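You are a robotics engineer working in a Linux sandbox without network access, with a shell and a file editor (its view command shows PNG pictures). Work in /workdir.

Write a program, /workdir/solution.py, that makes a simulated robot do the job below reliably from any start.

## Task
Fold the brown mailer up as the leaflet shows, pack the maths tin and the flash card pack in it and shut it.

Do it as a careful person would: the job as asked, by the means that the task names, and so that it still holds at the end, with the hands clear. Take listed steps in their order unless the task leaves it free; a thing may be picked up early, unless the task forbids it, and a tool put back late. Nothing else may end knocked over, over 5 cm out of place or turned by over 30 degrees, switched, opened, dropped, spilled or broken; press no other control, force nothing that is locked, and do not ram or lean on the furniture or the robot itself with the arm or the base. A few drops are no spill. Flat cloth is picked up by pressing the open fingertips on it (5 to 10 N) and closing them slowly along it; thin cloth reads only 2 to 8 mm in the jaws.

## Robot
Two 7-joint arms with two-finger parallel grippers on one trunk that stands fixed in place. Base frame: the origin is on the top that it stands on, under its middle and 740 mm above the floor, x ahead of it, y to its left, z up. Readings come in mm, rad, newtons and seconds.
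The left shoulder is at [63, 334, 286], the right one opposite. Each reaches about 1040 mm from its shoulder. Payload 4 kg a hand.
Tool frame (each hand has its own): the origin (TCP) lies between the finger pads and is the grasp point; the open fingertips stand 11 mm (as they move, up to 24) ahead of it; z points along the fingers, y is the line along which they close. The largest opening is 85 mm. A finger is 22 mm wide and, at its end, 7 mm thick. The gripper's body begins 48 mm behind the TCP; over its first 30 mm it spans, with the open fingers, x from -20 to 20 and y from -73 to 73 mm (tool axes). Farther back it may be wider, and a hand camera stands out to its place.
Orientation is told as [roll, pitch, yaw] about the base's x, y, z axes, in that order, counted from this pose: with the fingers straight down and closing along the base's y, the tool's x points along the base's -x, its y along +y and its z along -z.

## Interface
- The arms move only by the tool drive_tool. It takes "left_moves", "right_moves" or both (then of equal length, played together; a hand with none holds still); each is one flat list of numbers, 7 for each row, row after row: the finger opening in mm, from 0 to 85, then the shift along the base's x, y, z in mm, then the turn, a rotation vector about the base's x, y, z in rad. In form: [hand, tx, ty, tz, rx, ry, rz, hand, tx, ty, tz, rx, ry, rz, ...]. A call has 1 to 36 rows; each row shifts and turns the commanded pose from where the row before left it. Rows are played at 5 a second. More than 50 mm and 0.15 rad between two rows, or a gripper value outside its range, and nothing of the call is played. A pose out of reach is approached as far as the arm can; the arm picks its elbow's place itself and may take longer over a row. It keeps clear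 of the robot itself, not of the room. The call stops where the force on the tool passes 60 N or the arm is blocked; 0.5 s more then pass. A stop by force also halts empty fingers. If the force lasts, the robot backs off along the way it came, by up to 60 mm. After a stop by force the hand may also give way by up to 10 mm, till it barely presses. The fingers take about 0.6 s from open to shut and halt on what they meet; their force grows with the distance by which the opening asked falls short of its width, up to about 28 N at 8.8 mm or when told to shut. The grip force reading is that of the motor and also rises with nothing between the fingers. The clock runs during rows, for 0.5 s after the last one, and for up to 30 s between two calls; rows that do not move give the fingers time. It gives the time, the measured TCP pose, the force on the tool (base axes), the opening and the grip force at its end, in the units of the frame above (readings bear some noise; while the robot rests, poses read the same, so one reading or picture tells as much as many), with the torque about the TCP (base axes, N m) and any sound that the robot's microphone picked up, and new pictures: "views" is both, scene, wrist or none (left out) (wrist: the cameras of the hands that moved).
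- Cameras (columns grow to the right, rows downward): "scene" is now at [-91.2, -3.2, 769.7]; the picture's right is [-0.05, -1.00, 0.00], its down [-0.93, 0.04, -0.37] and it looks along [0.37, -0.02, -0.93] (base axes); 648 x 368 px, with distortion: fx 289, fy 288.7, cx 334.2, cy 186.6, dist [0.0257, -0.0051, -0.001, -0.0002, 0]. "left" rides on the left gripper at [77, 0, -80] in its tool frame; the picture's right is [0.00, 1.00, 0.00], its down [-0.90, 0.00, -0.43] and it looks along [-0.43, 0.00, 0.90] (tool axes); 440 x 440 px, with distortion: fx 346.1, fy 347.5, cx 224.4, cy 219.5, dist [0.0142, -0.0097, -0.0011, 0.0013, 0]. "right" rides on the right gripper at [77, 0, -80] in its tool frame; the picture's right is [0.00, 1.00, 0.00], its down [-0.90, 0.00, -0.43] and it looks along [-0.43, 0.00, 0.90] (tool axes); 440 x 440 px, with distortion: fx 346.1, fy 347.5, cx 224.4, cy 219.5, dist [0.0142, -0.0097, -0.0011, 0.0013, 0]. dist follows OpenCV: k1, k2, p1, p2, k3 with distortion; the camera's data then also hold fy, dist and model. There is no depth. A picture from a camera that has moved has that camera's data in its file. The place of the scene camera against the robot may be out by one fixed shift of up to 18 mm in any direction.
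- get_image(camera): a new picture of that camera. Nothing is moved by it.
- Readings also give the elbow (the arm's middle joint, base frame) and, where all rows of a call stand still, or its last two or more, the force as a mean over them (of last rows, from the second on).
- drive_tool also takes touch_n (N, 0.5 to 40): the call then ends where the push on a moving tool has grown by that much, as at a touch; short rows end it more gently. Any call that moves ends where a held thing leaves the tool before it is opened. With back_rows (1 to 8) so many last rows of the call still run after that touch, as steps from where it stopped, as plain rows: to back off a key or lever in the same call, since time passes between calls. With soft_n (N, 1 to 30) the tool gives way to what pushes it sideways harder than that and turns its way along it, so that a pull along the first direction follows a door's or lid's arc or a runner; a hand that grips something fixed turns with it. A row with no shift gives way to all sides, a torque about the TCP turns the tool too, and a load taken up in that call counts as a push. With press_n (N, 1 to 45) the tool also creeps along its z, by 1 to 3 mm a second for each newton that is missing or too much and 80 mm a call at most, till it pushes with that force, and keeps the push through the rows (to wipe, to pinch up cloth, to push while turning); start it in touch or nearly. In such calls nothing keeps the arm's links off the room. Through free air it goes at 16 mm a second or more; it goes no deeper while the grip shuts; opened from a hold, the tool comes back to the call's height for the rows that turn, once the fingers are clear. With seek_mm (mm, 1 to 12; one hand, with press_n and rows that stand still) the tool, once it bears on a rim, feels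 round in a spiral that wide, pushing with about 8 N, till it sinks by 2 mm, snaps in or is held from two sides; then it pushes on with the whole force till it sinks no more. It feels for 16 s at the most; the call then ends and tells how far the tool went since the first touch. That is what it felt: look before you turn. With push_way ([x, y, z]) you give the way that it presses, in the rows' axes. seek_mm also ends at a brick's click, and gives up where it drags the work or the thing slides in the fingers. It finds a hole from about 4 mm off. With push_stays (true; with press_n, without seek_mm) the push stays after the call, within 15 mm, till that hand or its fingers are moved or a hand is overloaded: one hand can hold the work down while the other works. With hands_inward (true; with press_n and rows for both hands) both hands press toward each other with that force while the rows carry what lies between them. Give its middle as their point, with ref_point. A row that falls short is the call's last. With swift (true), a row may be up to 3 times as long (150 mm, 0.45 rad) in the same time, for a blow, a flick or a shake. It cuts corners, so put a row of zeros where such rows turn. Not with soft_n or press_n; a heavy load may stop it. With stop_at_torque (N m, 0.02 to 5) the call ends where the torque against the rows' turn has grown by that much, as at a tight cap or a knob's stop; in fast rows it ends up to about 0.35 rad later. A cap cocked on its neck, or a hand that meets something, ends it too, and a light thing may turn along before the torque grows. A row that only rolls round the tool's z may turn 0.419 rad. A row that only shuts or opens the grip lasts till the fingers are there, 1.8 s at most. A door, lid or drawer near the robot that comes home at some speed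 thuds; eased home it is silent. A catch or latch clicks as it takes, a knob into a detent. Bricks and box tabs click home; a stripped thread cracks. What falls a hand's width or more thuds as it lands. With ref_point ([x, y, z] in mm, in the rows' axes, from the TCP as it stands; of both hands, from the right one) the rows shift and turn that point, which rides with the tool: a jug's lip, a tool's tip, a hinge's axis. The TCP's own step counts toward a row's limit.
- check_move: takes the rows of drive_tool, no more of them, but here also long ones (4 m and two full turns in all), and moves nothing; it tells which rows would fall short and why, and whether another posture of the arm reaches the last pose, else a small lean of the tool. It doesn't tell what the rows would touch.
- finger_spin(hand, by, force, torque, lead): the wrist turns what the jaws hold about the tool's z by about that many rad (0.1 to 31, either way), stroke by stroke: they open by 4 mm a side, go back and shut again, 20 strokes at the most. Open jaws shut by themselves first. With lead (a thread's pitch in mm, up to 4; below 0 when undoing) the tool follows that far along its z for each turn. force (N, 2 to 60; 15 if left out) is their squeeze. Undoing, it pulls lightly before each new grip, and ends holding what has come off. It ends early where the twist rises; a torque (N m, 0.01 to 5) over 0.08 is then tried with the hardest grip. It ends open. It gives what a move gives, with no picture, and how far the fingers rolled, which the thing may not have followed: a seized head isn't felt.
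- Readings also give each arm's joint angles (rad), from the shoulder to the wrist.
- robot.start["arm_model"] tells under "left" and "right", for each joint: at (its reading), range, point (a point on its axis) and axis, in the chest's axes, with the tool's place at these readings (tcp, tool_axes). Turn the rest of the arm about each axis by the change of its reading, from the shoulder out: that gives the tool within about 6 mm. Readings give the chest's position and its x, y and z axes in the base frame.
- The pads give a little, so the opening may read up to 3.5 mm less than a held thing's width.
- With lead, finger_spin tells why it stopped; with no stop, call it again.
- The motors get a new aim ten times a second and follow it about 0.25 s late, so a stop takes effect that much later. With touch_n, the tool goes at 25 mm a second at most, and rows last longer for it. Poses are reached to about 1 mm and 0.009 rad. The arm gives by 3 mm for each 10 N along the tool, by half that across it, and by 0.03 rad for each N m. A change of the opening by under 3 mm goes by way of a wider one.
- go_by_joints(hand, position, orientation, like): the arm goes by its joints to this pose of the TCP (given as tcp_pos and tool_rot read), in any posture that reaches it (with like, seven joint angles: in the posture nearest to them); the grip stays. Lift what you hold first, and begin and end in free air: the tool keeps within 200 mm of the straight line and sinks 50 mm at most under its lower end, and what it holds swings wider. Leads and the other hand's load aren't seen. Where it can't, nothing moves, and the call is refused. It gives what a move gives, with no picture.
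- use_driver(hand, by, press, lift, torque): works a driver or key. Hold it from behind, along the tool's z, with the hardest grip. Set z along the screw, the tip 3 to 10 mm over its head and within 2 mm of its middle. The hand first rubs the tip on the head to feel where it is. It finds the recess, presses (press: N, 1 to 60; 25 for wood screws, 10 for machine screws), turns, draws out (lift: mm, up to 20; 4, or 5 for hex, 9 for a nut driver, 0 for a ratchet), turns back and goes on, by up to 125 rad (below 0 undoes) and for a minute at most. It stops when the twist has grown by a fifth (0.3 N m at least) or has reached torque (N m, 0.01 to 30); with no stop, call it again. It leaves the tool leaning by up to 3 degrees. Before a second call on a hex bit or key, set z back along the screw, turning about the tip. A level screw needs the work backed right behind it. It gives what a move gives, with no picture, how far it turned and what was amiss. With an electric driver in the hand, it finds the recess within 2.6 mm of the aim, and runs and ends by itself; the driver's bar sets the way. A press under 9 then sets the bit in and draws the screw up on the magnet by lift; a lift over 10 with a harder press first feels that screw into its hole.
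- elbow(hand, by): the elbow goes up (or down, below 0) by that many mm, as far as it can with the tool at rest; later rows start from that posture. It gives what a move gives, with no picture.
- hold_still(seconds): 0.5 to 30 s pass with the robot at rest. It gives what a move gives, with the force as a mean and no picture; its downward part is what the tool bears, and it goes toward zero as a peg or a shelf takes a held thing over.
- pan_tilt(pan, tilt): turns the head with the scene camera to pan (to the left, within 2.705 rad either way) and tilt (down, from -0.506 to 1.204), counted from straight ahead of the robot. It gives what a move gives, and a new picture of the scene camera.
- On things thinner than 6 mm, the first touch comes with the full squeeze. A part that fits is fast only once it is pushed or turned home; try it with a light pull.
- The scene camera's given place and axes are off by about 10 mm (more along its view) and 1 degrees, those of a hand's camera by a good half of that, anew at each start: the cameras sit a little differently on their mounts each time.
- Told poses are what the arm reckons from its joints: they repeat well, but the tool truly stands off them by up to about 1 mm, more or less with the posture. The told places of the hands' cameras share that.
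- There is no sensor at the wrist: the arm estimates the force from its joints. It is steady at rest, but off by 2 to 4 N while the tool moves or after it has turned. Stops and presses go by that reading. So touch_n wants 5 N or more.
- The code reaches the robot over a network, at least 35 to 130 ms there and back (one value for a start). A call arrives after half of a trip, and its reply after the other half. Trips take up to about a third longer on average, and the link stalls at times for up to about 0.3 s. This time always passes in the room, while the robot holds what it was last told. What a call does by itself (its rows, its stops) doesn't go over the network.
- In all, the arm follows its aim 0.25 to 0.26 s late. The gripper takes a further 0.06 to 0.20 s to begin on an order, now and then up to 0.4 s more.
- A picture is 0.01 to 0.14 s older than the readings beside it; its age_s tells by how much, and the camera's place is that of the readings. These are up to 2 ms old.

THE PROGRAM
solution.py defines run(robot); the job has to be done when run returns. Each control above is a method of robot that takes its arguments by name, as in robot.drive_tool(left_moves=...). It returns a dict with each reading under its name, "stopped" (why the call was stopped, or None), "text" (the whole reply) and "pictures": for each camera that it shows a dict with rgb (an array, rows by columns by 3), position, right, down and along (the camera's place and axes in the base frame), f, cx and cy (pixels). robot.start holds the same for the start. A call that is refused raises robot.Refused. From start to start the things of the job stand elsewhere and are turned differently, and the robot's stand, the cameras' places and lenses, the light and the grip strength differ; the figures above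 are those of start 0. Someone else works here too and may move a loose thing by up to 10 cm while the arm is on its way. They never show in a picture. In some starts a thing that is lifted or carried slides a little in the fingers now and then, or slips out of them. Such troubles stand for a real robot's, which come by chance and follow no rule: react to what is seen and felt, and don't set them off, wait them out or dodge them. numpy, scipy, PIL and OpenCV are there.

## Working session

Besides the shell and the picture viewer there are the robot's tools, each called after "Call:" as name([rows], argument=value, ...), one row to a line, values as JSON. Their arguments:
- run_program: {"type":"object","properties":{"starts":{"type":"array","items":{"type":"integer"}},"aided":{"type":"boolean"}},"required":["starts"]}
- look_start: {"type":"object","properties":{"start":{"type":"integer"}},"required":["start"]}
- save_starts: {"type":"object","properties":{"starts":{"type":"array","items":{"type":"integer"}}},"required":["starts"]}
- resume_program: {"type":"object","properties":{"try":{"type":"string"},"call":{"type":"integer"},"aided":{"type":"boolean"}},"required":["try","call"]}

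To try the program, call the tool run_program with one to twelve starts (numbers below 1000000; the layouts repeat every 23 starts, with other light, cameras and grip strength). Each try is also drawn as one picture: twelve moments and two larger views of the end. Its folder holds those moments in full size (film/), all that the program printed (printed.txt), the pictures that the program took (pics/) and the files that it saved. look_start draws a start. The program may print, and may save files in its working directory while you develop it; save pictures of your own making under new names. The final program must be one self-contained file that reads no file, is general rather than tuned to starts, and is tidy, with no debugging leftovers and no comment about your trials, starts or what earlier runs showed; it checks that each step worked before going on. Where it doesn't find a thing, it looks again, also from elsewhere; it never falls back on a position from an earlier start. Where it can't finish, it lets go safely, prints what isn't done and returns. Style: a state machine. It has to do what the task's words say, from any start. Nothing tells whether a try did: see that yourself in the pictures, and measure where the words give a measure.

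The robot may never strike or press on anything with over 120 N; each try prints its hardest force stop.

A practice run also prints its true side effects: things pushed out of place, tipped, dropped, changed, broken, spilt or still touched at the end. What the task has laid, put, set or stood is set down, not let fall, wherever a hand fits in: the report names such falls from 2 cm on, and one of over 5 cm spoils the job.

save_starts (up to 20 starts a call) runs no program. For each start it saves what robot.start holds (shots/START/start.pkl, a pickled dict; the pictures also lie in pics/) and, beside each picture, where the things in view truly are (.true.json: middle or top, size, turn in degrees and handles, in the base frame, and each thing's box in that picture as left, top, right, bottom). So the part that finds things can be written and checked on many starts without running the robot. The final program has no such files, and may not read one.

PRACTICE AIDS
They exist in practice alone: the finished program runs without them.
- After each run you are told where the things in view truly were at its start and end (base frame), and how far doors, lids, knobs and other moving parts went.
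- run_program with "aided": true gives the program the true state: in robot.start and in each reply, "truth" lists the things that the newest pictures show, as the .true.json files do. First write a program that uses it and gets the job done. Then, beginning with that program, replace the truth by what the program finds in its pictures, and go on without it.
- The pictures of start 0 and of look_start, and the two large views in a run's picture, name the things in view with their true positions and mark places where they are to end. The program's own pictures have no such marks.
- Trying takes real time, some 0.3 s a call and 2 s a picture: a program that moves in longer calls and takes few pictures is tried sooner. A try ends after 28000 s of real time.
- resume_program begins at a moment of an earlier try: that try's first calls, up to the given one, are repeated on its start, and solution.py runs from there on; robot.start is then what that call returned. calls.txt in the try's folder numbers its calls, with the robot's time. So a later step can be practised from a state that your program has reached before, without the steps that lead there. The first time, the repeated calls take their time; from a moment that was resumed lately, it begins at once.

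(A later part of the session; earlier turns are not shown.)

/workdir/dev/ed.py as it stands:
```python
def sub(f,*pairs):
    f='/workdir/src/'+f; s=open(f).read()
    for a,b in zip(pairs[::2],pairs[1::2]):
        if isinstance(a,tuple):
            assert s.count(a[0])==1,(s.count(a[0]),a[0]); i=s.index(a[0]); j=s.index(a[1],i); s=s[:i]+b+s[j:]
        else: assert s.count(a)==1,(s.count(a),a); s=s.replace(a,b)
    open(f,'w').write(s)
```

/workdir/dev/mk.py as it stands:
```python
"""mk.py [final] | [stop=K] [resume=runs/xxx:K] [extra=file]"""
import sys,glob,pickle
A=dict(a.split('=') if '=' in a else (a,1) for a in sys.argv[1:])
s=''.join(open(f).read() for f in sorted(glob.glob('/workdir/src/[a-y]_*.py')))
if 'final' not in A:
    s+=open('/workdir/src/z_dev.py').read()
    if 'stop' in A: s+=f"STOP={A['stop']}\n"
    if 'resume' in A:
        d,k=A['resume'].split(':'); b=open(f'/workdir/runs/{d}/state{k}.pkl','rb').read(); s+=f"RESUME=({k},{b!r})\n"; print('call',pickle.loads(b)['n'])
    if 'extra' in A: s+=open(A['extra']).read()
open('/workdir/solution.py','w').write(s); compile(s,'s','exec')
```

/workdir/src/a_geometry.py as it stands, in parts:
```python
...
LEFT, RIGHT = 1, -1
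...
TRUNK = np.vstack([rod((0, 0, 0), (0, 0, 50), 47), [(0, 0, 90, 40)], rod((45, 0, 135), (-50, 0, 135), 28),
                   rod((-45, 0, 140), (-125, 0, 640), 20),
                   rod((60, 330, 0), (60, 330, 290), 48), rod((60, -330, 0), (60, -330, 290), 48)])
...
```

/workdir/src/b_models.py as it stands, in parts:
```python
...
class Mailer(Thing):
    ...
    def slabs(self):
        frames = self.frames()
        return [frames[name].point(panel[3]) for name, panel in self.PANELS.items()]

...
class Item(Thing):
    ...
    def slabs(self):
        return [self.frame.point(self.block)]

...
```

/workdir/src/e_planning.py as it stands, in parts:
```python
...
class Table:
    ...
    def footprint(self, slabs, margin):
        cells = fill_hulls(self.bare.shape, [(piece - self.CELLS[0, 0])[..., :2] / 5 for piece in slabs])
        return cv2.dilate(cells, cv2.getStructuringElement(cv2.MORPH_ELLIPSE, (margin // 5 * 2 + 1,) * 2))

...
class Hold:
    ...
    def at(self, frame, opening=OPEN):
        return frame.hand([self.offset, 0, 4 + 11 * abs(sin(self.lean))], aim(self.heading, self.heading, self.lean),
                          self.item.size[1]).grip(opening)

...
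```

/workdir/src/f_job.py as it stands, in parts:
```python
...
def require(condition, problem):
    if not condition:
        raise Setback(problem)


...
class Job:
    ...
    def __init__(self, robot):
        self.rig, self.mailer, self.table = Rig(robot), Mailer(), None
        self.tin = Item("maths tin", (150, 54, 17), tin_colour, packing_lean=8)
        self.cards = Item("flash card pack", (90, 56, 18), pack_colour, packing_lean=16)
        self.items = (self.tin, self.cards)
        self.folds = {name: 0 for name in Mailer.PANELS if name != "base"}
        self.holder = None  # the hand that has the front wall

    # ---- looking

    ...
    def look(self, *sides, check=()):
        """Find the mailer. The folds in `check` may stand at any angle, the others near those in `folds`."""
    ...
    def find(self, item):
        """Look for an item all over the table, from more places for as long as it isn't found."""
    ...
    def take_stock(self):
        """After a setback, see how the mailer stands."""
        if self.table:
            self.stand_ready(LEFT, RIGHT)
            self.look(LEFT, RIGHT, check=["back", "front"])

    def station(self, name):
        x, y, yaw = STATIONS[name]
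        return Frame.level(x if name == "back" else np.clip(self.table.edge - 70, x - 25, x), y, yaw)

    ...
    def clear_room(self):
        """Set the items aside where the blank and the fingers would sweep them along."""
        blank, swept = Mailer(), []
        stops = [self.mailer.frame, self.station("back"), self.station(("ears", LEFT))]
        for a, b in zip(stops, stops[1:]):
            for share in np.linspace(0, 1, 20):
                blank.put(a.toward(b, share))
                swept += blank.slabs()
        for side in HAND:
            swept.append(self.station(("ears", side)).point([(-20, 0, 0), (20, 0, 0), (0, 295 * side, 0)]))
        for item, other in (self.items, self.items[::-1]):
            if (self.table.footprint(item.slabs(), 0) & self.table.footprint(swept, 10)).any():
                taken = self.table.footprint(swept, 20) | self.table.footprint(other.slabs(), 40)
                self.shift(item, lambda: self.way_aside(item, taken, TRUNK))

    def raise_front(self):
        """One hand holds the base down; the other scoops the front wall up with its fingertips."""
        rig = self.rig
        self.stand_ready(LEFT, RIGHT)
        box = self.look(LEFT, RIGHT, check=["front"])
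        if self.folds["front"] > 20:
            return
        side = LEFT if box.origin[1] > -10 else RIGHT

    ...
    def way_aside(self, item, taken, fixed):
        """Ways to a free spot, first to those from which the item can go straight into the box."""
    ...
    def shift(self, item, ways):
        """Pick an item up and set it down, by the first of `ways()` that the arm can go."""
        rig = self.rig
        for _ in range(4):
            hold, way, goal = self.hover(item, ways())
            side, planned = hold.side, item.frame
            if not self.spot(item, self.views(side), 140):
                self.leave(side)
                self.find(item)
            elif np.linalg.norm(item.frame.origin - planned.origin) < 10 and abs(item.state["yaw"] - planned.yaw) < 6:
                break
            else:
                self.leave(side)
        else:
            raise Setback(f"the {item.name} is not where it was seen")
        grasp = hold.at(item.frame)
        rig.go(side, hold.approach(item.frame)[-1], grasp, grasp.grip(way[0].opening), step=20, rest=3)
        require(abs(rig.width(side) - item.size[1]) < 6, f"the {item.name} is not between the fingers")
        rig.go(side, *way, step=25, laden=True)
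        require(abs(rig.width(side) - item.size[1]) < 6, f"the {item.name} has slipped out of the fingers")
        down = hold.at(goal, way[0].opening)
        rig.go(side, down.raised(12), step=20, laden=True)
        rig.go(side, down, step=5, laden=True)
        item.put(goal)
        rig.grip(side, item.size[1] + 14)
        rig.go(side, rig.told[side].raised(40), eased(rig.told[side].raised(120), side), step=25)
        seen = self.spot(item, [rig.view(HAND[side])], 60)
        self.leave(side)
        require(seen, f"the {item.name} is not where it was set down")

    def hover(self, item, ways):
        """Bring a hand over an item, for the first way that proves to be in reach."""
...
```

View /workdir/pics/a.png

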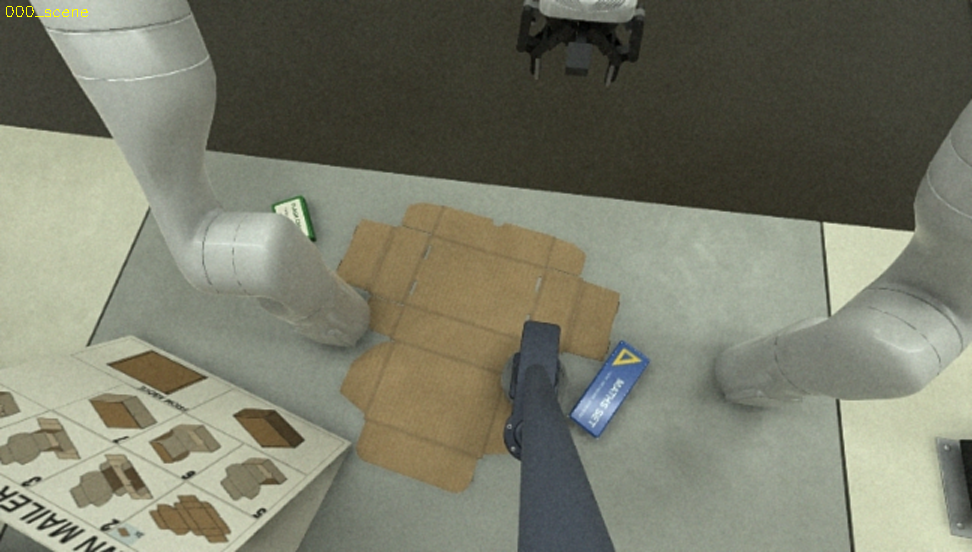

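```bash
cd /workdir; python3 - <<'E'
import sys; sys.path.insert(0,'dev')
from ed import sub
sub('f_job.py',('''        for item, other in (self.items, self.items[::-1]):
            if (self''','''    def raise_front'''),'''        for item, other in 2 * [self.items] + 2 * [self.items[::-1]]:
            if (self.table.footprint(item.slabs(), 0) & self.table.footprint(swept, 10)).any():
                # Failing a way out of the sweep, it goes to a spot from which the other hand can take it on.
                self.shift(item, lambda: itertools.chain.from_iterable(
                    self.way_aside(item, self.table.footprint(area, 20) | self.table.footprint(other.slabs(), 40), TRUNK)
                    for area in (swept, self.mailer.slabs())))

''','''        self.holder = None  # the hand that has the front wall
''','''        self.holder = None  # the hand that has the front wall
        self.carried = None
''','''            self.look(LEFT, RIGHT, check=["back", "front"])
''','''            self.look(LEFT, RIGHT, check=["back", "front"])
        if self.carried:
            self.find(self.carried)
            self.carried = None
''','''        grasp = hold.at(item.frame)
''','''        grasp, self.carried = hold.at(item.frame), item
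''','''        require(seen, f"the {item.name} is not where it was set down")
''','''        require(seen, f"the {item.name} is not where it was set down")
        self.carried = None
''')
E
cd dev; python3 dry.py 10; cd ..; python3 dev/mk.py
```

```text
10 525s m(7,-119,150)l0>220,-160,-150 m(220,-160,-150)r23>220,-360,180 m(220,-360,180)r30>240,-200,180 m(240,-200,180)r8>box f(218,460,-151)l16>box [shut:1301 hands 4]
```

Call:
run_program(starts=[9,10,11,13,17,21], aided=true)

```text
start 9: the program ran to its end; ended at 638 s after 308 calls; force stops 0; side effects: none; picture: runs/045_start9/film.png
truly, at the start (base frame, mm): brown mailer middle [167.0, -82.0, 2.0], turned 101.0 degrees; maths tin middle [177.0, -522.0, 9.0], turned 64.0 degrees; brown mailer inside top [163.0, -82.0, 3.0], turned 101.0 degrees; flash card pack middle [74.0, 208.0, 9.0], turned -142.0 degrees; brown mailer front wall middle [263.0, -63.0, 2.0], turned to 0.0 degrees (shut 90.0, open 0.0); brown mailer left front ear middle [288.0, -195.0, 2.0], turned to -0.0 degrees (shut 90.0, open 0.0)
truly, at the end (base frame, mm): brown mailer middle [233.0, -6.0, 2.0], turned 53.0 degrees; brown mailer right wall top middle [296.0, 79.0, 65.0], turned to 80.3 degrees (shut 90.0, open 0.0); brown mailer right outer wall middle [298.0, 81.0, 33.0], turned to 89.6 degrees (shut 90.0, open 0.0); brown mailer right inner wall middle [294.0, 76.0, 35.0], turned to 99.0 degrees (shut 90.0, open 0.0); brown mailer right lid wing middle [286.0, 70.0, 43.0], turned to 103.2 degrees (shut 90.0, open 0.0); brown mailer right front ear middle [328.0, 55.0, 35.0], turned to 89.6 degrees (shut 90.0, open 0.0); brown mailer front wall middle [290.0, -47.0, 33.0], turned to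 84.1 degrees (shut 90.0, open 0.0); brown mailer tuck flap middle [283.0, -43.0, 39.0], turned to 86.2 degrees (shut 90.0, open 0.0); brown mailer left front ear middle [203.0, -114.0, 35.0], turned to 89.6 degrees (shut 90.0, open 0.0); brown mailer left wall top middle [171.0, -90.0, 65.0], turned to 79.9 degrees (shut 90.0, open 0.0); brown mailer lid middle [229.0, -3.0, 66.0], turned to 92.1 degrees (shut 90.0, open 0.0); brown mailer left lid wing middle [176.0, -78.0, 43.0], turned to 101.3 degrees (shut 90.0, open 0.0); brown mailer left inner wall middle [173.0, -87.0, 35.0], turned to 99.3 degrees (shut 90.0, open 0.0); brown mailer left outer wall middle [169.0, -93.0, 33.0], turned to 89.6 degrees (shut 90.0, open 0.0); brown mailer back wall middle [179.0, 35.0, 33.0], turned to 86.8 degrees (shut 90.0, open 0.0)
truly, parts that move: brown mailer front wall turns from 90 (shut) to 0 (open) degrees: 0 at the start, 0 to 91.2 on the way, 84.1 at the end; brown mailer left front ear turns from 90 (shut) to 0 (open) degrees: -0 at the start, -0 to 151.3 on the way, 89.6 at the end; brown mailer right outer wall turns from 90 (shut) to 0 (open) degrees: 0 at the start, 0 to 90.4 on the way, 89.6 at the end; brown mailer right front ear turns from 90 (shut) to 0 (open) degrees: -0 at the start, -0 to 152.3 on the way, 89.6 at the end; brown mailer back wall turns from 90 (shut) to 0 (open) degrees: -0 at the start, -0 to 131.5 on the way, 86.8 at the end; brown mailer right wall top turns from 90 (shut) to 0 (open) degrees: 0 at the start, 0 to 90.2 on the way, 80.3 at the end; brown mailer right back ear turns from 90 (shut) to 0 (open) degrees: 0 at the start, 0 to 144.4 on the way, 89.6 at the end; brown mailer right inner wall turns from 90 (shut) to 0 (open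) degrees: 0 at the start, 0 to 110.9 on the way, 99 at the end
Could not make room: a pose is out of reach
The mailer is folded, packed and shut.

start 10: the program ran to its end; ended at 570 s after 277 calls; force stops 0; side effects: none; picture: runs/045_start10/film.png
truly, at the start (base frame, mm): brown mailer middle [147.0, 118.0, 2.0], turned 81.0 degrees; maths tin middle [7.0, -119.0, 9.0], turned 150.0 degrees; brown mailer inside top [143.0, 119.0, 3.0], turned 81.0 degrees; flash card pack middle [218.0, 460.0, 9.0], turned -151.0 degrees; brown mailer left front ear middle [221.0, -31.0, 2.0], turned to -0.0 degrees (shut 90.0, open 0.0); brown mailer front wall middle [244.0, 102.0, 2.0], turned to 0.0 degrees (shut 90.0, open 0.0); brown mailer left outer wall middle [125.0, -20.0, 2.0], turned to 0.0 degrees (shut 90.0, open 0.0); brown mailer right front ear middle [265.0, 235.0, 2.0], turned to -0.0 degrees (shut 90.0, open 0.0); brown mailer left wall top middle [119.0, -55.0, 2.0], turned to 0.0 degrees (shut 90.0, open 0.0); brown mailer left inner wall middle [113.0, -89.0, 2.0], turned to 0.0 degrees (shut 90.0, open 0.0); brown mailer right outer wall middle [170.0, 256.0, 2.0], turned to 0.0 degrees (shut 90.0, open 0.0); brown mailer right wall top middle [176.0, 290.0, 2.0], turned to 0.0 degrees (shut 90.0, open 0.0); brown mailer back wall middle [51.0, 134.0, 2.0], turned to -0.0 degrees (shut 90.0, open 0.0)
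truly, at the end (base frame, mm): brown mailer middle [242.0, -4.0, 2.0], turned 53.0 degrees; brown mailer right wall top middle [305.0, 80.0, 65.0], turned to 80.5 degrees (shut 90.0, open 0.0); brown mailer right outer wall middle [307.0, 83.0, 33.0], turned to 89.6 degrees (shut 90.0, open 0.0); brown mailer right inner wall middle [302.0, 77.0, 35.0], turned to 98.8 degrees (shut 90.0, open 0.0); brown mailer right lid wing middle [294.0, 71.0, 43.0], turned to 103.1 degrees (shut 90.0, open 0.0); brown mailer right front ear middle [336.0, 56.0, 35.0], turned to 89.7 degrees (shut 90.0, open 0.0); brown mailer front wall middle [298.0, -46.0, 33.0], turned to 84.1 degrees (shut 90.0, open 0.0); brown mailer tuck flap middle [291.0, -41.0, 39.0], turned to 86.6 degrees (shut 90.0, open 0.0); brown mailer left front ear middle [211.0, -112.0, 35.0], turned to 89.6 degrees (shut 90.0, open 0.0); brown mailer left wall top middle [179.0, -89.0, 65.0], turned to 80.1 degrees (shut 90.0, open 0.0); brown mailer left lid wing middle [184.0, -77.0, 43.0], turned to 101.1 degrees (shut 90.0, open 0.0); brown mailer lid middle [238.0, -1.0, 66.0], turned to 91.8 degrees (shut 90.0, open 0.0); brown mailer left inner wall middle [181.0, -85.0, 35.0], turned to 99.1 degrees (shut 90.0, open 0.0); brown mailer left outer wall middle [177.0, -91.0, 33.0], turned to 89.6 degrees (shut 90.0, open 0.0); brown mailer back wall middle [187.0, 36.0, 33.0], turned to 87.2 degrees (shut 90.0, open 0.0)
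truly, parts that move: brown mailer left front ear turns from 90 (shut) to 0 (open) degrees: -0 at the start, -0 to 149.9 on the way, 89.6 at the end; brown mailer front wall turns from 90 (shut) to 0 (open) degrees: 0 at the start, 0 to 90.8 on the way, 84.1 at the end; brown mailer left outer wall turns from 90 (shut) to 0 (open) degrees: 0 at the start, -0.3 to 90.4 on the way, 89.6 at the end; brown mailer right front ear turns from 90 (shut) to 0 (open) degrees: -0 at the start, -0 to 152.9 on the way, 89.7 at the end; brown mailer left wall top turns from 90 (shut) to 0 (open) degrees: 0 at the start, 0 to 91 on the way, 80.1 at the end; brown mailer left inner wall turns from 90 (shut) to 0 (open) degrees: 0 at the start, 0 to 110.6 on the way, 99.1 at the end; brown mailer right outer wall turns from 90 (shut) to 0 (open) degrees: 0 at the start, 0 to 90.4 on the way, 89.6 at the end; brown mailer right wall top turns from 90 (shut) to 0 (open) degrees: 0 at the start, 0 to 90.2 on the way, 80.5 at the end
The mailer is folded, packed and shut.

start 11: the program ran to its end; ended at 700 s after 348 calls; force stops 0; side effects: none; picture: runs/045_start11/film.png
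truly, at the start (base frame, mm): brown mailer middle [140.0, 35.0, 2.0], turned 85.0 degrees; maths tin middle [235.0, -346.0, 9.0], turned 144.0 degrees; brown mailer inside top [136.0, 35.0, 3.0], turned 85.0 degrees; flash card pack middle [189.0, 441.0, 9.0], turned -34.0 degrees; brown mailer front wall middle [238.0, 27.0, 2.0], turned to 0.0 degrees (shut 90.0, open 0.0); brown mailer left front ear middle [226.0, -107.0, 2.0], turned to -0.0 degrees (shut 90.0, open 0.0); brown mailer right front ear middle [248.0, 161.0, 2.0], turned to -0.0 degrees (shut 90.0, open 0.0); brown mailer left outer wall middle [129.0, -105.0, 2.0], turned to 0.0 degrees (shut 90.0, open 0.0); brown mailer left wall top middle [126.0, -139.0, 2.0], turned to 0.0 degrees (shut 90.0, open 0.0); brown mailer left inner wall middle [123.0, -173.0, 2.0], turned to 0.0 degrees (shut 90.0, open 0.0)
truly, at the end (base frame, mm): brown mailer middle [188.0, 45.0, 2.0], turned 57.0 degrees; maths tin middle [185.0, 41.0, 12.0], turned 57.0 degrees; brown mailer inside top [185.0, 47.0, 3.0], turned 57.0 degrees; flash card pack middle [155.0, 62.0, 25.0], turned -123.0 degrees; brown mailer tuck flap middle [204.0, 35.0, 177.0], turned to 67.1 degrees (shut 90.0, open 0.0); brown mailer lid middle [155.0, 67.0, 122.0], turned to 30.7 degrees (shut 90.0, open 0.0); brown mailer right lid wing middle [223.0, 132.0, 113.0], turned to 103.1 degrees (shut 90.0, open 0.0); brown mailer right wall top middle [246.0, 133.0, 65.0], turned to 80.3 degrees (shut 90.0, open 0.0); brown mailer left lid wing middle [122.0, -22.0, 113.0], turned to 101.1 degrees (shut 90.0, open 0.0); brown mailer front wall middle [247.0, 7.0, 33.0], turned to 84.0 degrees (shut 90.0, open 0.0); brown mailer right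 inner wall middle [244.0, 130.0, 35.0], turned to 98.9 degrees (shut 90.0, open 0.0); brown mailer right outer wall middle [247.0, 136.0, 33.0], turned to 89.6 degrees (shut 90.0, open 0.0); brown mailer back wall middle [131.0, 82.0, 33.0], turned to 87.0 degrees (shut 90.0, open 0.0); brown mailer right front ear middle [279.0, 111.0, 35.0], turned to 89.8 degrees (shut 90.0, open 0.0); brown mailer left wall top middle [131.0, -43.0, 65.0], turned to 80.4 degrees (shut 90.0, open 0.0); brown mailer left front ear middle [164.0, -65.0, 35.0], turned to 89.8 degrees (shut 90.0, open 0.0)
truly, parts that move: brown mailer front wall turns from 90 (shut) to 0 (open) degrees: 0 at the start, 0 to 90.6 on the way, 84 at the end; brown mailer left front ear turns from 90 (shut) to 0 (open) degrees: -0 at the start, -0 to 152.3 on the way, 89.8 at the end; brown mailer right front ear turns from 90 (shut) to 0 (open) degrees: -0 at the start, -0 to 151.4 on the way, 89.8 at the end; brown mailer left outer wall turns from 90 (shut) to 0 (open) degrees: 0 at the start, 0 to 90.4 on the way, 89.6 at the end; brown mailer left wall top turns from 90 (shut) to 0 (open) degrees: 0 at the start, 0 to 98.5 on the way, 80.4 at the end; brown mailer left inner wall turns from 90 (shut) to 0 (open) degrees: 0 at the start, 0 to 109.3 on the way, 98.9 at the end; brown mailer right outer wall turns from 90 (shut) to 0 (open) degrees: 0 at the start, 0 to 90.4 on the way, 89.6 at the end; brown mailer right wall top turns from 90 (shut) to 0 (open) degrees: 0 at the start, 0 to 91 on the way, 80.3 at the end
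Could not pack the maths tin: the maths tin is not between the fingers
Could not shut the lid: a pose is out of reach
Could not shut the lid: the lid has not stayed shut
Could not shut the lid: a pose is out of reach
Not done: shut the lid

start 13: the program ran to its end; ended at 635 s after 311 calls; force stops 0; side effects: none; picture: runs/045_start13/film.png
truly, at the start (base frame, mm): brown mailer middle [202.0, 140.0, 2.0], turned 68.0 degrees; maths tin middle [118.0, -191.0, 9.0], turned -135.0 degrees; brown mailer inside top [198.0, 142.0, 3.0], turned 68.0 degrees; flash card pack middle [313.0, 550.0, 9.0], turned -28.0 degrees; brown mailer front wall middle [293.0, 104.0, 2.0], turned to 0.0 degrees (shut 90.0, open 0.0); brown mailer left front ear middle [242.0, -21.0, 2.0], turned to -0.0 degrees (shut 90.0, open 0.0); brown mailer right front ear middle [342.0, 230.0, 2.0], turned to -0.0 degrees (shut 90.0, open 0.0); brown mailer left outer wall middle [150.0, 10.0, 2.0], turned to 0.0 degrees (shut 90.0, open 0.0); brown mailer right inner wall middle [279.0, 335.0, 2.0], turned to 0.0 degrees (shut 90.0, open 0.0); brown mailer left wall top middle [138.0, -22.0, 2.0], turned to 0.0 degrees (shut 90.0, open 0.0); brown mailer right outer wall middle [253.0, 271.0, 2.0], turned to 0.0 degrees (shut 90.0, open 0.0); brown mailer left inner wall middle [125.0, -54.0, 2.0], turned to 0.0 degrees (shut 90.0, open 0.0); brown mailer right wall top middle [266.0, 303.0, 2.0], turned to 0.0 degrees (shut 90.0, open 0.0); brown mailer back wall middle [111.0, 176.0, 2.0], turned to -0.0 degrees (shut 90.0, open 0.0); brown mailer left back ear middle [62.0, 51.0, 2.0], turned to 0.0 degrees (shut 90.0, open 0.0); brown mailer right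 back ear middle [162.0, 301.0, 2.0], turned to 0.0 degrees (shut 90.0, open 0.0)
truly, at the end (base frame, mm): brown mailer middle [293.0, -17.0, 68.0], turned 54.0 degrees; maths tin middle [251.0, 11.0, 29.0], turned -126.0 degrees; brown mailer inside top [292.0, -16.0, 64.0], turned 54.0 degrees; flash card pack middle [264.0, -4.0, 12.0], turned -126.0 degrees; brown mailer front wall middle [269.0, 1.0, 134.0], turned to 91.2 degrees (shut 90.0, open 0.0); brown mailer tuck flap middle [168.0, 75.0, 118.0], turned to 54.0 degrees (shut 90.0, open 0.0); brown mailer right front ear middle [332.0, 85.0, 104.0], turned to 89.6 degrees (shut 90.0, open 0.0); brown mailer right wall top middle [304.0, 106.0, 69.0], turned to 80.0 degrees (shut 90.0, open 0.0); brown mailer right lid wing middle [270.0, 115.0, 64.0], turned to 102.9 degrees (shut 90.0, open 0.0); brown mailer right inner wall middle [326.0, 85.0, 68.0], turned to 99.2 degrees (shut 90.0, open 0.0); brown mailer left wall top middle [180.0, -64.0, 69.0], turned to 80.5 degrees (shut 90.0, open 0.0); brown mailer lid middle [203.0, 49.0, 46.0], turned to 43.3 degrees (shut 90.0, open 0.0); brown mailer left lid wing middle [161.0, -34.0, 64.0], turned to 100.9 degrees (shut 90.0, open 0.0); brown mailer left inner wall middle [206.0, -79.0, 68.0], turned to 98.7 degrees (shut 90.0, open 0.0); brown mailer right outer wall middle [332.0, 90.0, 68.0], turned to 89.6 degrees (shut 90.0, open 0.0); brown mailer left outer wall middle [203.0, -85.0, 68.0], turned to 89.6 degrees (shut 90.0, open 0.0)
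truly, parts that move: brown mailer front wall turns from 90 (shut) to 0 (open) degrees: 0 at the start, 0 to 91.2 on the way, 91.2 at the end; brown mailer left front ear turns from 90 (shut) to 0 (open) degrees: -0 at the start, -0 to 151.8 on the way, 89.6 at the end; brown mailer right front ear turns from 90 (shut) to 0 (open) degrees: -0 at the start, -0 to 151.5 on the way, 89.6 at the end; brown mailer left outer wall turns from 90 (shut) to 0 (open) degrees: 0 at the start, 0 to 90.4 on the way, 89.6 at the end; brown mailer right inner wall turns from 90 (shut) to 0 (open) degrees: 0 at the start, 0 to 109.9 on the way, 99.2 at the end; brown mailer left wall top turns from 90 (shut) to 0 (open) degrees: 0 at the start, 0 to 96.7 on the way, 80.5 at the end; brown mailer right outer wall turns from 90 (shut) to 0 (open) degrees: 0 at the start, 0 to 90.4 on the way, 89.6 at the end; brown mailer left inner wall turns from 90 (shut) to 0 (open) degrees: 0 at the start, 0 to 108.9 on the way, 98.7 at the end
Could not shut the lid: a pose is out of reach
Could not shut the lid: the lid has not stayed shut
Could not shut the lid: the lid has caught on a wall
Not done: shut the lid

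start 17: the program ran to its end; ended at 686 s after 353 calls; force stops 1, the hardest at 60 N; side effects: none; picture: runs/045_start17/film.png
truly, at the start (base frame, mm): brown mailer middle [199.0, 106.0, 2.0], turned 112.0 degrees; maths tin middle [172.0, -207.0, 9.0], turned -49.0 degrees; brown mailer inside top [195.0, 105.0, 3.0], turned 112.0 degrees; flash card pack middle [20.0, 466.0, 9.0], turned 25.0 degrees; brown mailer left front ear middle [338.0, 17.0, 2.0], turned to -0.0 degrees (shut 90.0, open 0.0); brown mailer front wall middle [290.0, 142.0, 2.0], turned to 0.0 degrees (shut 90.0, open 0.0); brown mailer left outer wall middle [250.0, -24.0, 2.0], turned to 0.0 degrees (shut 90.0, open 0.0); brown mailer left wall top middle [263.0, -56.0, 2.0], turned to 0.0 degrees (shut 90.0, open 0.0); brown mailer left inner wall middle [276.0, -88.0, 2.0], turned to 0.0 degrees (shut 90.0, open 0.0); brown mailer left back ear middle [159.0, -55.0, 2.0], turned to 0.0 degrees (shut 90.0, open 0.0); brown mailer right front ear middle [239.0, 267.0, 2.0], turned to -0.0 degrees (shut 90.0, open 0.0); brown mailer back wall middle [108.0, 70.0, 2.0], turned to -0.0 degrees (shut 90.0, open 0.0); brown mailer right outer wall middle [147.0, 237.0, 2.0], turned to 0.0 degrees (shut 90.0, open 0.0); brown mailer right wall top middle [134.0, 269.0, 2.0], turned to 0.0 degrees (shut 90.0, open 0.0); brown mailer left lid wing middle [61.0, -78.0, 2.0], turned to 0.0 degrees (shut 90.0, open 0.0); brown mailer right back ear middle [59.0, 196.0, 2.0], turned to 0.0 degrees (shut 90.0, open 0.0)
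truly, at the end (base frame, mm): brown mailer middle [226.0, 7.0, 2.0], turned 54.0 degrees; maths tin middle [196.0, 30.0, 12.0], turned -126.0 degrees; brown mailer inside top [223.0, 9.0, 3.0], turned 54.0 degrees; flash card pack middle [194.0, 27.0, 29.0], turned -126.0 degrees; brown mailer tuck flap middle [221.0, 11.0, 200.0], turned to 47.0 degrees (shut 90.0, open 0.0); brown mailer lid middle [185.0, 37.0, 126.0], turned to 21.6 degrees (shut 90.0, open 0.0); brown mailer right lid wing middle [256.0, 98.0, 121.0], turned to 103.2 degrees (shut 90.0, open 0.0); brown mailer left lid wing middle [149.0, -51.0, 121.0], turned to 101.1 degrees (shut 90.0, open 0.0); brown mailer right wall top middle [288.0, 92.0, 65.0], turned to 80.4 degrees (shut 90.0, open 0.0); brown mailer front wall middle [283.0, -34.0, 33.0], turned to 84.1 degrees (shut 90.0, open 0.0); brown mailer left wall top middle [165.0, -79.0, 65.0], turned to 80.4 degrees (shut 90.0, open 0.0); brown mailer back wall middle [170.0, 47.0, 33.0], turned to 85.9 degrees (shut 90.0, open 0.0); brown mailer left front ear middle [197.0, -102.0, 35.0], turned to 89.6 degrees (shut 90.0, open 0.0); brown mailer right front ear middle [320.0, 69.0, 35.0], turned to 89.6 degrees (shut 90.0, open 0.0); brown mailer right inner wall middle [285.0, 89.0, 35.0], turned to 98.8 degrees (shut 90.0, open 0.0); brown mailer right outer wall middle [290.0, 95.0, 33.0], turned to 89.6 degrees (shut 90.0, open 0.0)
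truly, parts that move: brown mailer left front ear turns from 90 (shut) to 0 (open) degrees: -0 at the start, -0 to 151.2 on the way, 89.6 at the end; brown mailer front wall turns from 90 (shut) to 0 (open) degrees: 0 at the start, 0 to 90.6 on the way, 84.1 at the end; brown mailer left outer wall turns from 90 (shut) to 0 (open) degrees: 0 at the start, 0 to 90.4 on the way, 89.6 at the end; brown mailer left wall top turns from 90 (shut) to 0 (open) degrees: 0 at the start, 0 to 98 on the way, 80.4 at the end; brown mailer left inner wall turns from 90 (shut) to 0 (open) degrees: 0 at the start, 0 to 109.3 on the way, 98.9 at the end; brown mailer left back ear turns from 90 (shut) to 0 (open) degrees: 0 at the start, 0 to 148.2 on the way, 89.6 at the end; brown mailer right front ear turns from 90 (shut) to 0 (open) degrees: -0 at the start, -0 to 151.3 on the way, 89.6 at the end; brown mailer back wall turns from 90 (shut) to 0 (open) degrees: -0 at the start, -0 to 133.1 on the way, 85.9 at the end
Could not pack the maths tin: stopped in row 9 (right hand): the held thing left the tool; the commanded pose is now the measured one
Could not shut the lid: a pose is out of reach
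Could not shut the lid: stopped in row 15 (left hand): the force on the tool passed its limit at 60 N (the readings are from after the stop); the commanded pose is now the measured one
Could not shut the lid: a pose is out of reach
Not done: shut the lid

start 21: the program ran to its end; ended at 689 s after 352 calls; force stops 0; side effects: none; picture: runs/045_start21/film.png
truly, at the start (base frame, mm): brown mailer middle [236.0, -24.0, 2.0], turned 117.0 degrees; maths tin middle [250.0, -328.0, 9.0], turned 180.0 degrees; brown mailer inside top [232.0, -26.0, 3.0], turned 117.0 degrees; flash card pack middle [307.0, 299.0, 9.0], turned 122.0 degrees; brown mailer left inner wall middle [330.0, -211.0, 2.0], turned to 0.0 degrees (shut 90.0, open 0.0); brown mailer left front ear middle [383.0, -101.0, 2.0], turned to -0.0 degrees (shut 90.0, open 0.0); brown mailer right front ear middle [262.0, 139.0, 2.0], turned to -0.0 degrees (shut 90.0, open 0.0); brown mailer left wall top middle [315.0, -181.0, 2.0], turned to 0.0 degrees (shut 90.0, open 0.0); brown mailer front wall middle [323.0, 20.0, 2.0], turned to 0.0 degrees (shut 90.0, open 0.0); brown mailer left outer wall middle [299.0, -149.0, 2.0], turned to 0.0 degrees (shut 90.0, open 0.0); brown mailer right outer wall middle [173.0, 100.0, 2.0], turned to 0.0 degrees (shut 90.0, open 0.0); brown mailer right wall top middle [157.0, 132.0, 2.0], turned to 0.0 degrees (shut 90.0, open 0.0); brown mailer right inner wall middle [142.0, 162.0, 2.0], turned to 0.0 degrees (shut 90.0, open 0.0); brown mailer left back ear middle [210.0, -188.0, 2.0], turned to 0.0 degrees (shut 90.0, open 0.0)
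truly, at the end (base frame, mm): brown mailer middle [255.0, -20.0, 2.0], turned 53.0 degrees; brown mailer right wall top middle [348.0, 104.0, 47.0], turned to 46.4 degrees (shut 90.0, open 0.0); brown mailer right inner wall middle [332.0, 82.0, 65.0], turned to 63.2 degrees (shut 90.0, open 0.0); brown mailer right outer wall middle [334.0, 85.0, 23.0], turned to 42.3 degrees (shut 90.0, open 0.0); brown mailer right back ear middle [290.0, 86.0, 31.0], turned to 87.9 degrees (shut 90.0, open 0.0); brown mailer front wall middle [311.0, -62.0, 33.0], turned to 83.9 degrees (shut 90.0, open 0.0); brown mailer right front ear middle [353.0, 43.0, 35.0], turned to 82.8 degrees (shut 90.0, open 0.0); brown mailer tuck flap middle [306.0, -58.0, 33.0], turned to 89.0 degrees (shut 90.0, open 0.0); brown mailer left front ear middle [224.0, -128.0, 35.0], turned to 89.9 degrees (shut 90.0, open 0.0); brown mailer left wall top middle [192.0, -104.0, 65.0], turned to 80.1 degrees (shut 90.0, open 0.0); brown mailer lid middle [255.0, -20.0, 63.0], turned to 90.4 degrees (shut 90.0, open 0.0); brown mailer left lid wing middle [200.0, -94.0, 40.0], turned to 101.2 degrees (shut 90.0, open 0.0); brown mailer left inner wall middle [194.0, -101.0, 35.0], turned to 99.2 degrees (shut 90.0, open 0.0); brown mailer left outer wall middle [190.0, -106.0, 33.0], turned to 89.7 degrees (shut 90.0, open 0.0); brown mailer back wall middle [203.0, 20.0, 33.0], turned to 91.2 degrees (shut 90.0, open 0.0)
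truly, parts that move: brown mailer left inner wall turns from 90 (shut) to 0 (open) degrees: 0 at the start, 0 to 108.6 on the way, 99.2 at the end; brown mailer left front ear turns from 90 (shut) to 0 (open) degrees: -0 at the start, -0 to 150.5 on the way, 89.9 at the end; brown mailer right front ear turns from 90 (shut) to 0 (open) degrees: -0 at the start, -0 to 152.1 on the way, 82.8 at the end; brown mailer left wall top turns from 90 (shut) to 0 (open) degrees: 0 at the start, 0 to 98.6 on the way, 80.1 at the end; brown mailer front wall turns from 90 (shut) to 0 (open) degrees: 0 at the start, 0 to 91.2 on the way, 83.9 at the end; brown mailer left outer wall turns from 90 (shut) to 0 (open) degrees: 0 at the start, 0 to 90.4 on the way, 89.7 at the end; brown mailer right outer wall turns from 90 (shut) to 0 (open) degrees: 0 at the start, 0 to 90.4 on the way, 42.3 at the end; brown mailer right wall top turns from 90 (shut) to 0 (open) degrees: 0 at the start, 0 to 90.5 on the way, 46.4 at the end
Could not shut the lid: the lid has not stayed shut
Could not shut the lid: the lid has not stayed shut
The mailer is folded, packed and shut.
```

```bash
cd /workdir; for s in 13 21; do echo "# $s"; grep -m1 -B7 -A28 '== 15' runs/045_start$s/log.txt | grep -v MOVED | head -$((s==13?15:36))| cut -c1-220; done; for s in 9 11 17; do echo "# $s";  grep '!!' runs/045_start$s/log.txt | cut -c1-200; done
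```

```text
# 13
251 . 497.7 dr fold_tuck:1278 r p 154,69,258 F -2,1,-2 w 0.0 q 61,25,-36,91,25,78,-47 
252 . 500.7 dr fold_tuck:1279 r p 205,33,220 F -6,2,4 w 0.0 q 52,24,-36,100,27,69,-42 
253 . 503.3 dr fold_tuck:1280 r p 176,53,263 F -3,2,-2 w 44.7 q 56,23,-37,93,25,78,-43 
254 . 506.6 dr fold_tuck:1281 r p 188,45,208 F -6,1,5 w 41.6 q 56,26,-35,100,27,69,-45 
255 . 509.4 dr fold_wing:1265 l p 296,197,190 F 2,-2,1 w 48.1 q -26,27,-21,121,-30,66,-29 
== 15 shut the lid from call 255 t 509.4
256 LOOK 1 0.97 241,0,-36 err 0,-1,0 front=86 back=85/84 tuck=98/98 feL=90/90 beL=90/90 oL=90/90 tL=82/80 iL=98/99 wL=101/104 feR=88 beR=87/90 oR=89 tR=82/80 iR=98 wR=101/101
257 . 514.0 dr shut:1294 r p 266,-18,156 F -2,0,0 w 45.2 q 6,33,-48,111,2,47,4 
258 . 521.0 dr shut:1296 l p 163,64,77 F 2,-1,1 w 69.9 q 123,44,80,138,-62,49,-143 
258 !! shut:1296 left hand out of reach, approached as far as the arm can: row 16 (row 16: the arm would meet the robot's body; short by 20.0 mm and 0.0 rad)
259 . 522.3 dr let_go:829 l p 163,64,77 F 1,0,0 w 84.8 q 123,44,80,138,-63,49,-143 
260 . 523.9 dr let_go:829 l p 159,67,167 F 3,-2,1 w 84.8 q 139,36,100,131,-42,60,-158 
261 . 525.6 dr let_go:829 l p 158,67,280 F 2,0,-1 w 84.8 q 143,43,124,117,-36,88,-155 
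262 . 527.0 dr let_go:829 r p 266,-17,155 F -4,-2,1 w 69.9 q 6,33,-47,111,2,47,4 
263 . 528.9 dr let_go:829 r p 293,-37,238 F -4,0,0 w 69.9 q -2,26,-51,102,-2,64,8 
# 21
273 . 524.1 dr fold_tuck:1277 r p 166,45,228 F 0,6,3 w 29.9 q 50,21,-37,101,19,66,-39 
274 . 526.3 dr fold_tuck:1278 r p 150,62,258 F 0,5,4 w 0.0 q 60,24,-36,92,25,78,-48 
275 . 529.4 dr fold_tuck:1279 r p 200,27,220 F -2,6,9 w 0.0 q 52,23,-36,101,26,69,-43 
276 . 532.0 dr fold_tuck:1280 r p 170,47,263 F 2,4,4 w 44.4 q 56,22,-37,94,24,77,-44 
277 . 534.8 dr fold_tuck:1281 r p 183,39,215 F 0,3,8 w 40.0 q 55,25,-36,100,26,70,-46 
277 !! fold_tuck:1281 stopped in row 11 (right hand): the held thing left the tool; 
278 . 537.5 dr fold_wing:1265 l p 292,192,190 F 3,-5,-2 w 48.0 q -25,26,-21,122,-30,65,-29 
== 15 shut the lid from call 278 t 537.5
279 LOOK 1 1.00 236,-4,-36 err 0,1,0 front=85 back=85/84 tuck=98/89 feL=90/83 beL=90/81 oL=90/46 tL=82/47 iL=98/64 wL=101/106 feR=88 beR=88/90 oR=90 tR=82/80 iR=98/99 wR=101/101
280 . 542.2 dr shut:1294 r p 262,-22,154 F 2,4,8 w 44.0 q 6,32,-47,113,1,46,5 
281 . 548.7 dr shut:1296 l p 158,58,56 F 1,-1,-1 w 70.4 q 110,34,52,138,-56,30,-156 
282 . 549.9 dr shut:1297 l p 172,48,56 F 1,0,1 w 70.4 q 108,34,52,136,-56,31,-155 
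283 . 551.3 dr shut:1299 r p 270,-28,136 F 0,3,6 w 46.0 q 0,38,-48,113,0,45,11 
284 . 552.5 dr shut:1299 r p 276,-32,120 F 0,4,6 w 46.0 q -3,44,-49,112,-1,45,16 
285 . 553.7 dr shut:1299 r p 279,-35,109 F 2,1,8 w 46.0 q -5,47,-49,111,-1,45,18 
286 . 554.7 dr shut:1299 r p 281,-36,97 F 1,2,6 w 46.0 q -6,50,-49,111,-1,44,20 
287 . 556.0 dr shut:1301 r p 280,-36,100 F 0,2,6 w 47.5 q -1,44,-46,113,1,43,15 
287 !! shut:1301 stopped in row 4 (right hand): the held thing left the tool; t
288 . 560.6 dr shut:1301 r p 280,-34,96 F -1,7,14 w 48.0 q 46,28,-19,118,27,38,-30 
289 . 561.6 dr shut:1302 l p 167,52,64 F 2,-1,0 w 70.4 q 110,33,54,136,-53,32,-157 r p 280,-36,126 F 0,5,5 w 48.8 q 44,25,-21,116,24,44,-28 
289 !! shut:1302 stopped in row 3 (right hand): the held thing left the tool; t
290 . 563.3 dr shut:1302 l p 158,59,217 F 2,-1,-1 w 70.4 q 149,26,104,125,-28,62,-175 r p 280,-37,192 F 1,5,4 w 46.0 q 41,18,-24,111,18,56,-21 
291 . 566.9 dr stand_ready:814 r p 390,-220,210 F 0,3,4 w 85.1 q -1,24,1,104,-25,73,-41 
292 . 574.9 go stand_ready:815 l p 390,220,210 F 2,-4,-2 w 70.4 q -15,25,-17,103,-19,70,-48 
293 . 576.5 dr stand_ready:817 l p 390,220,210 F 2,-5,-1 w 85.1 q -15,25,-17,103,-19,70,-48 
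296 LOOK 3 0.93 246,-11,-37 err 1,2,0 front=85/84 back=91/91 lid=81/81 tuck=89/95 feL=79/83 beL=85/88 oL=46/42 tL=71/46 iL=97/63 wL=101/103 feR=85/90 beR=85 oR=89/90 tR=86/80 iR=102/99 wR=101/102
297 . 578.4 dr let_go:829 l p 390,220,210 F 2,-5,-1 w 85.1 q -15,25,-17,103,-19,70,-48 
298 . 580.0 dr let_go:829 l p 416,257,288 F 2,-4,-1 w 85.1 q -18,23,-16,90,-17,87,-49 
# 9
35 !! leave:1223 right hand out of reach, approached as far as the arm can: row 3 (row 3: joint 4 at its end (1 is at the shoulder); short by 11.0 mm and 0.0 rad)
40 !! let_go:829 right hand out of reach, approached as far as the arm can: row 2 (row 2: joint 4 at its end (1 is at the shoulder); short by 19.0 mm and 0.0 rad)
41 !! let_go:829 right hand out of reach, approached as far as the arm can: row 1 (row 1: joint 4 at its end (1 is at the shoulder); short by 10.0 mm and 0.0 rad)
179 !! roll_right:1101 stopped in row 3 (left hand): the held thing left the tool; th
188 !! roll:1079 stopped in row 3 (left hand): the held thing left the tool; th
189 !! roll:1079 stopped in row 3 (left hand): the held thing left the tool; th
# 11
298 !! shut:1296 left hand out of reach, approached as far as the arm can: row 14 (row 14: the arm would meet the robot's body; short by 12.0 mm and 0.07 rad)
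342 !! shut:1296 left hand out of reach, approached as far as the arm can: row 11 (row 11: joint 7 at its end (1 is at the shoulder); short by 8.0 mm and 0.035 rad)
# 17
195 !! shift:1193 stopped in row 9 (right hand): the held thing left the tool; t
315 !! shut:1296 left hand out of reach, approached as far as the arm can: row 14 (row 14: the arm would meet the robot's body; short by 12.0 mm and 0.07 rad)
331 !! shut:1296 stopped in row 15 (left hand): the force on the tool passed its limit at 60 N (the readings are from after the stop); the commanded pose is now the measured one
347 !! shut:1296 left hand out of reach, approached as far as the arm can: row 11 (row 11: joint 7 at its end (1 is at the shoulder); short by 8.0 mm and 0.035 rad)
```

```bash
cd /workdir; awk '/== 9/,/== 11/' runs/045_start21/log.txt | grep -v MOVED | sed 's/ q [-0-9,]*//g' | cut -c1-220; awk '/== 11/,/== 15/' runs/045_start21/log.txt | grep -E 'LOOK|==|click' | sed 's/fe[LR]=[0-9/]* //g;s/be[LR]=[0-9/]* //g'| cut -c1-150; grep -c click runs/04[35]*/log.txt; grep -h click runs/04[35]*/log.txt | sed 's/ [lr] p .* q [-0-9,]*//' | awk '{print $5,$6,$7,$8,$9}' | sort | uniq -c
```

```text
== 9 roll the left wall from call 176 t 347.6
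177 . 349.9 dr slide:850 r p 202,-89,44 F 1,4,6 w 9.2 
179 LOOK 2 0.97 228,13,-15 err -1,0,0 front=84/84 back=87/87 feL=82/83 beL=82 oL=33 feR=89/90 beR=90/90 oR=91/90 tR=82/77 iR=98/104
180 . 353.5 dr roll:1072 l p 300,285,58 F 2,-4,0 w 50.4 
181 . 356.5 dr roll:1073 l p 266,159,120 F 2,-4,0 w 50.4 
182 . 361.1 dr roll:1075 l p 254,106,40 F 2,-6,0 w 31.2 
183 . 363.0 dr roll:1079 l p 254,110,42 F 3,-5,-1 w 22.4 
184 . 364.8 dr roll:1079 l p 254,114,43 F 3,-3,-1 w 9.2 
185 . 365.6 dr roll:1079 l p 254,114,42 F 3,-2,0 w 9.2 
185 !! roll:1079 stopped in row 1 (left hand): the held thing left the tool; th
186 . 366.6 dr roll:1079 l p 255,114,43 F 3,-2,-1 w 9.2 
187 . 368.0 dr roll:1079 l p 256,115,42 F 2,-2,-1 w 9.9 
188 . 369.2 dr roll:1079 l p 255,112,45 F 4,1,1 w 9.7 
189 . 370.4 dr roll:1079 l p 255,113,43 F 2,-1,3 w 9.2 
190 . 373.2 dr roll_left:1113 l p 255,112,132 F 2,-5,-1 w 35.2 r p 203,-89,135 F 1,6,4 w 35.2 
== 10 seat the tabs from call 190 t 373.2
191 LOOK 1 0.99 230,11,-15 err 0,0,0 front=86 back=86 feL=90/90 beL=90/90 oL=89/90 tL=82/70 iL=98/109 feR=88/90 beR=89/90 oR=90/90 tR=82/77 iR=98/102
192 . 374.6 dr seat_tabs:1121 l p 262,107,99 F 2,-5,0 w 0.0 r p 208,-90,101 F 1,4,5 w 0.0 
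193 . 376.1 dr seat_tabs:1121 l p 261,108,91 F 1,-3,14 w 0.0 r p 208,-89,91 F -2,4,12 w 0.0 
194 . 377.1 dr seat_tabs:1121 l p 261,107,119 F 2,-5,-1 w 0.0 r p 207,-89,122 F 0,5,4 w 0.0 click, click
195 LOOK 1 0.99 229,10,-15 err -1,-1,0 front=86 back=84 feL=90/90 beL=90/90 oL=90/90 tL=82/69 iL=98/109 feR=89/90 beR=89/90 oR=91/90 tR=82/80 iR=98/99
196 . 378.3 dr seat_tabs:1121 l p 232,116,99 F 2,-4,-1 w 0.0 r p 178,-81,101 F 1,5,6 w 0.0 
197 . 379.7 dr seat_tabs:1121 l p 232,114,91 F -1,-4,13 w 0.0 r p 178,-82,90 F 1,5,14 w 0.0 
198 . 380.7 dr seat_tabs:1121 l p 232,115,119 F 3,-5,-1 w 0.0 r p 178,-82,121 F 0,5,4 w 0.0 
199 LOOK 1 0.98 230,13,-16 err 0,2,-1 front=86 back=84 feL=90/90 beL=90/90 oL=89/90 tL=82/69 iL=98/109 feR=90/90 beR=90/90 oR=90/90 tR=82/80 iR=98/99
200 . 382.2 dr seat_tabs:1121 l p 282,104,99 F 1,-5,-1 w 0.0 r p 227,-92,101 F 0,6,5 w 0.0 
201 . 383.7 dr seat_tabs:1121 l p 282,104,91 F -2,-3,14 w 0.0 r p 227,-91,90 F 1,4,15 w 0.0 
202 . 384.7 dr seat_tabs:1121 l p 282,104,119 F 2,-6,-2 w 0.0 r p 227,-92,122 F 1,6,4 w 0.0 
203 . 386.8 dr stand_ready:814 r p 391,-220,213 F 0,3,5 w 85.1 
204 . 390.6 go stand_ready:815 r p 390,-220,210 F -1,3,4 w 85.1 
205 . 393.2 dr stand_ready:814 l p 390,218,210 F 1,-4,0 w 85.1 
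206 . 396.4 go stand_ready:815 l p 390,220,210 F 1,-5,-1 w 85.1 
209 LOOK 3 0.98 229,11,-16 err -1,0,-1 front=85/84 back=84 feL=86/90 beL=90/90 oL=91/90 tL=82/70 iL=98/109 feR=87/90 beR=88 oR=100/90 tR=82/80 iR=98/99
== 11 pack the maths tin from call 209 t 396.4
== 11 pack the maths tin from call 209 t 396.4
210 LOOK 1 0.97 229,10,-15 err -1,-1,0 front=86/84 back=83 oL=89/90 tL=82/70 iL=98/109 oR=90/90 tR=82/80 iR=98/99
== 12 pack the flash cards from call 224 t 423.4
225 LOOK 1 0.96 229,10,-15 err -1,-1,0 front=86/84 back=84/84 oL=88/90 tL=82/69 iL=98/109 oR=90 tR=82/80 iR=98
== 13 fold the right wing from call 239 t 450.5
244 LOOK 3 0.98 229,11,-16 err -1,0,-1 front=85/84 back=84 oL=91/90 tL=82/69 iL=98/109 oR=89/90 tR=81/80 iR=98/99
247 LOOK 2 1.00 229,11,-16 err -1,0,-1 front=85/84 back=84/84 oL=91 tL=82/69 iL=98 oR=89/90 tR=82/80 iR=98/99
251 LOOK 2 0.97 238,-1,35 err -1,0,0 front=85 back=85/84 oL=90/90 tL=80/69 iL=99/109 oR=78/90 tR=82/80 iR=98/99
== 14 fold the left wing and the tuck flap from call 257 t 491.9
262 LOOK 3 0.91 237,-1,35 err -1,0,0 front=84/84 back=85 oL=52/51 tL=81/47 iL=98/64 oR=89/90 tR=82/80 iR=98/99 wR=102/101
265 LOOK 2 0.92 235,3,35 err -3,4,0 front=81/84 back=85/84 oL=57 tL=81/47 iL=98/64 oR=84 tR=82/80 iR=98/99 wR=97/101
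269 LOOK 2 0.82 237,-5,-35 err -1,0,0 front=85 back=85/84 oL=90/51 tL=82/47 iL=98/64 oR=88/90 tR=80/80 iR=99/99 wR=100/101
== 15 shut the lid from call 278 t 537.5
runs/043_start0/log.txt:2
runs/043_start2/log.txt:2
runs/043_start8/log.txt:1
runs/045_start10/log.txt:2
runs/045_start11/log.txt:1
runs/045_start13/log.txt:1
runs/045_start17/log.txt:1
runs/045_start21/log.txt:1
runs/045_start9/log.txt:1
      4 seat_tabs:1115 click, click  
      1 seat_tabs:1115 click, click, click, click
      3 seat_tabs:1121 click, click  
      4 seat_tabs:1121 click, click, click, click
```

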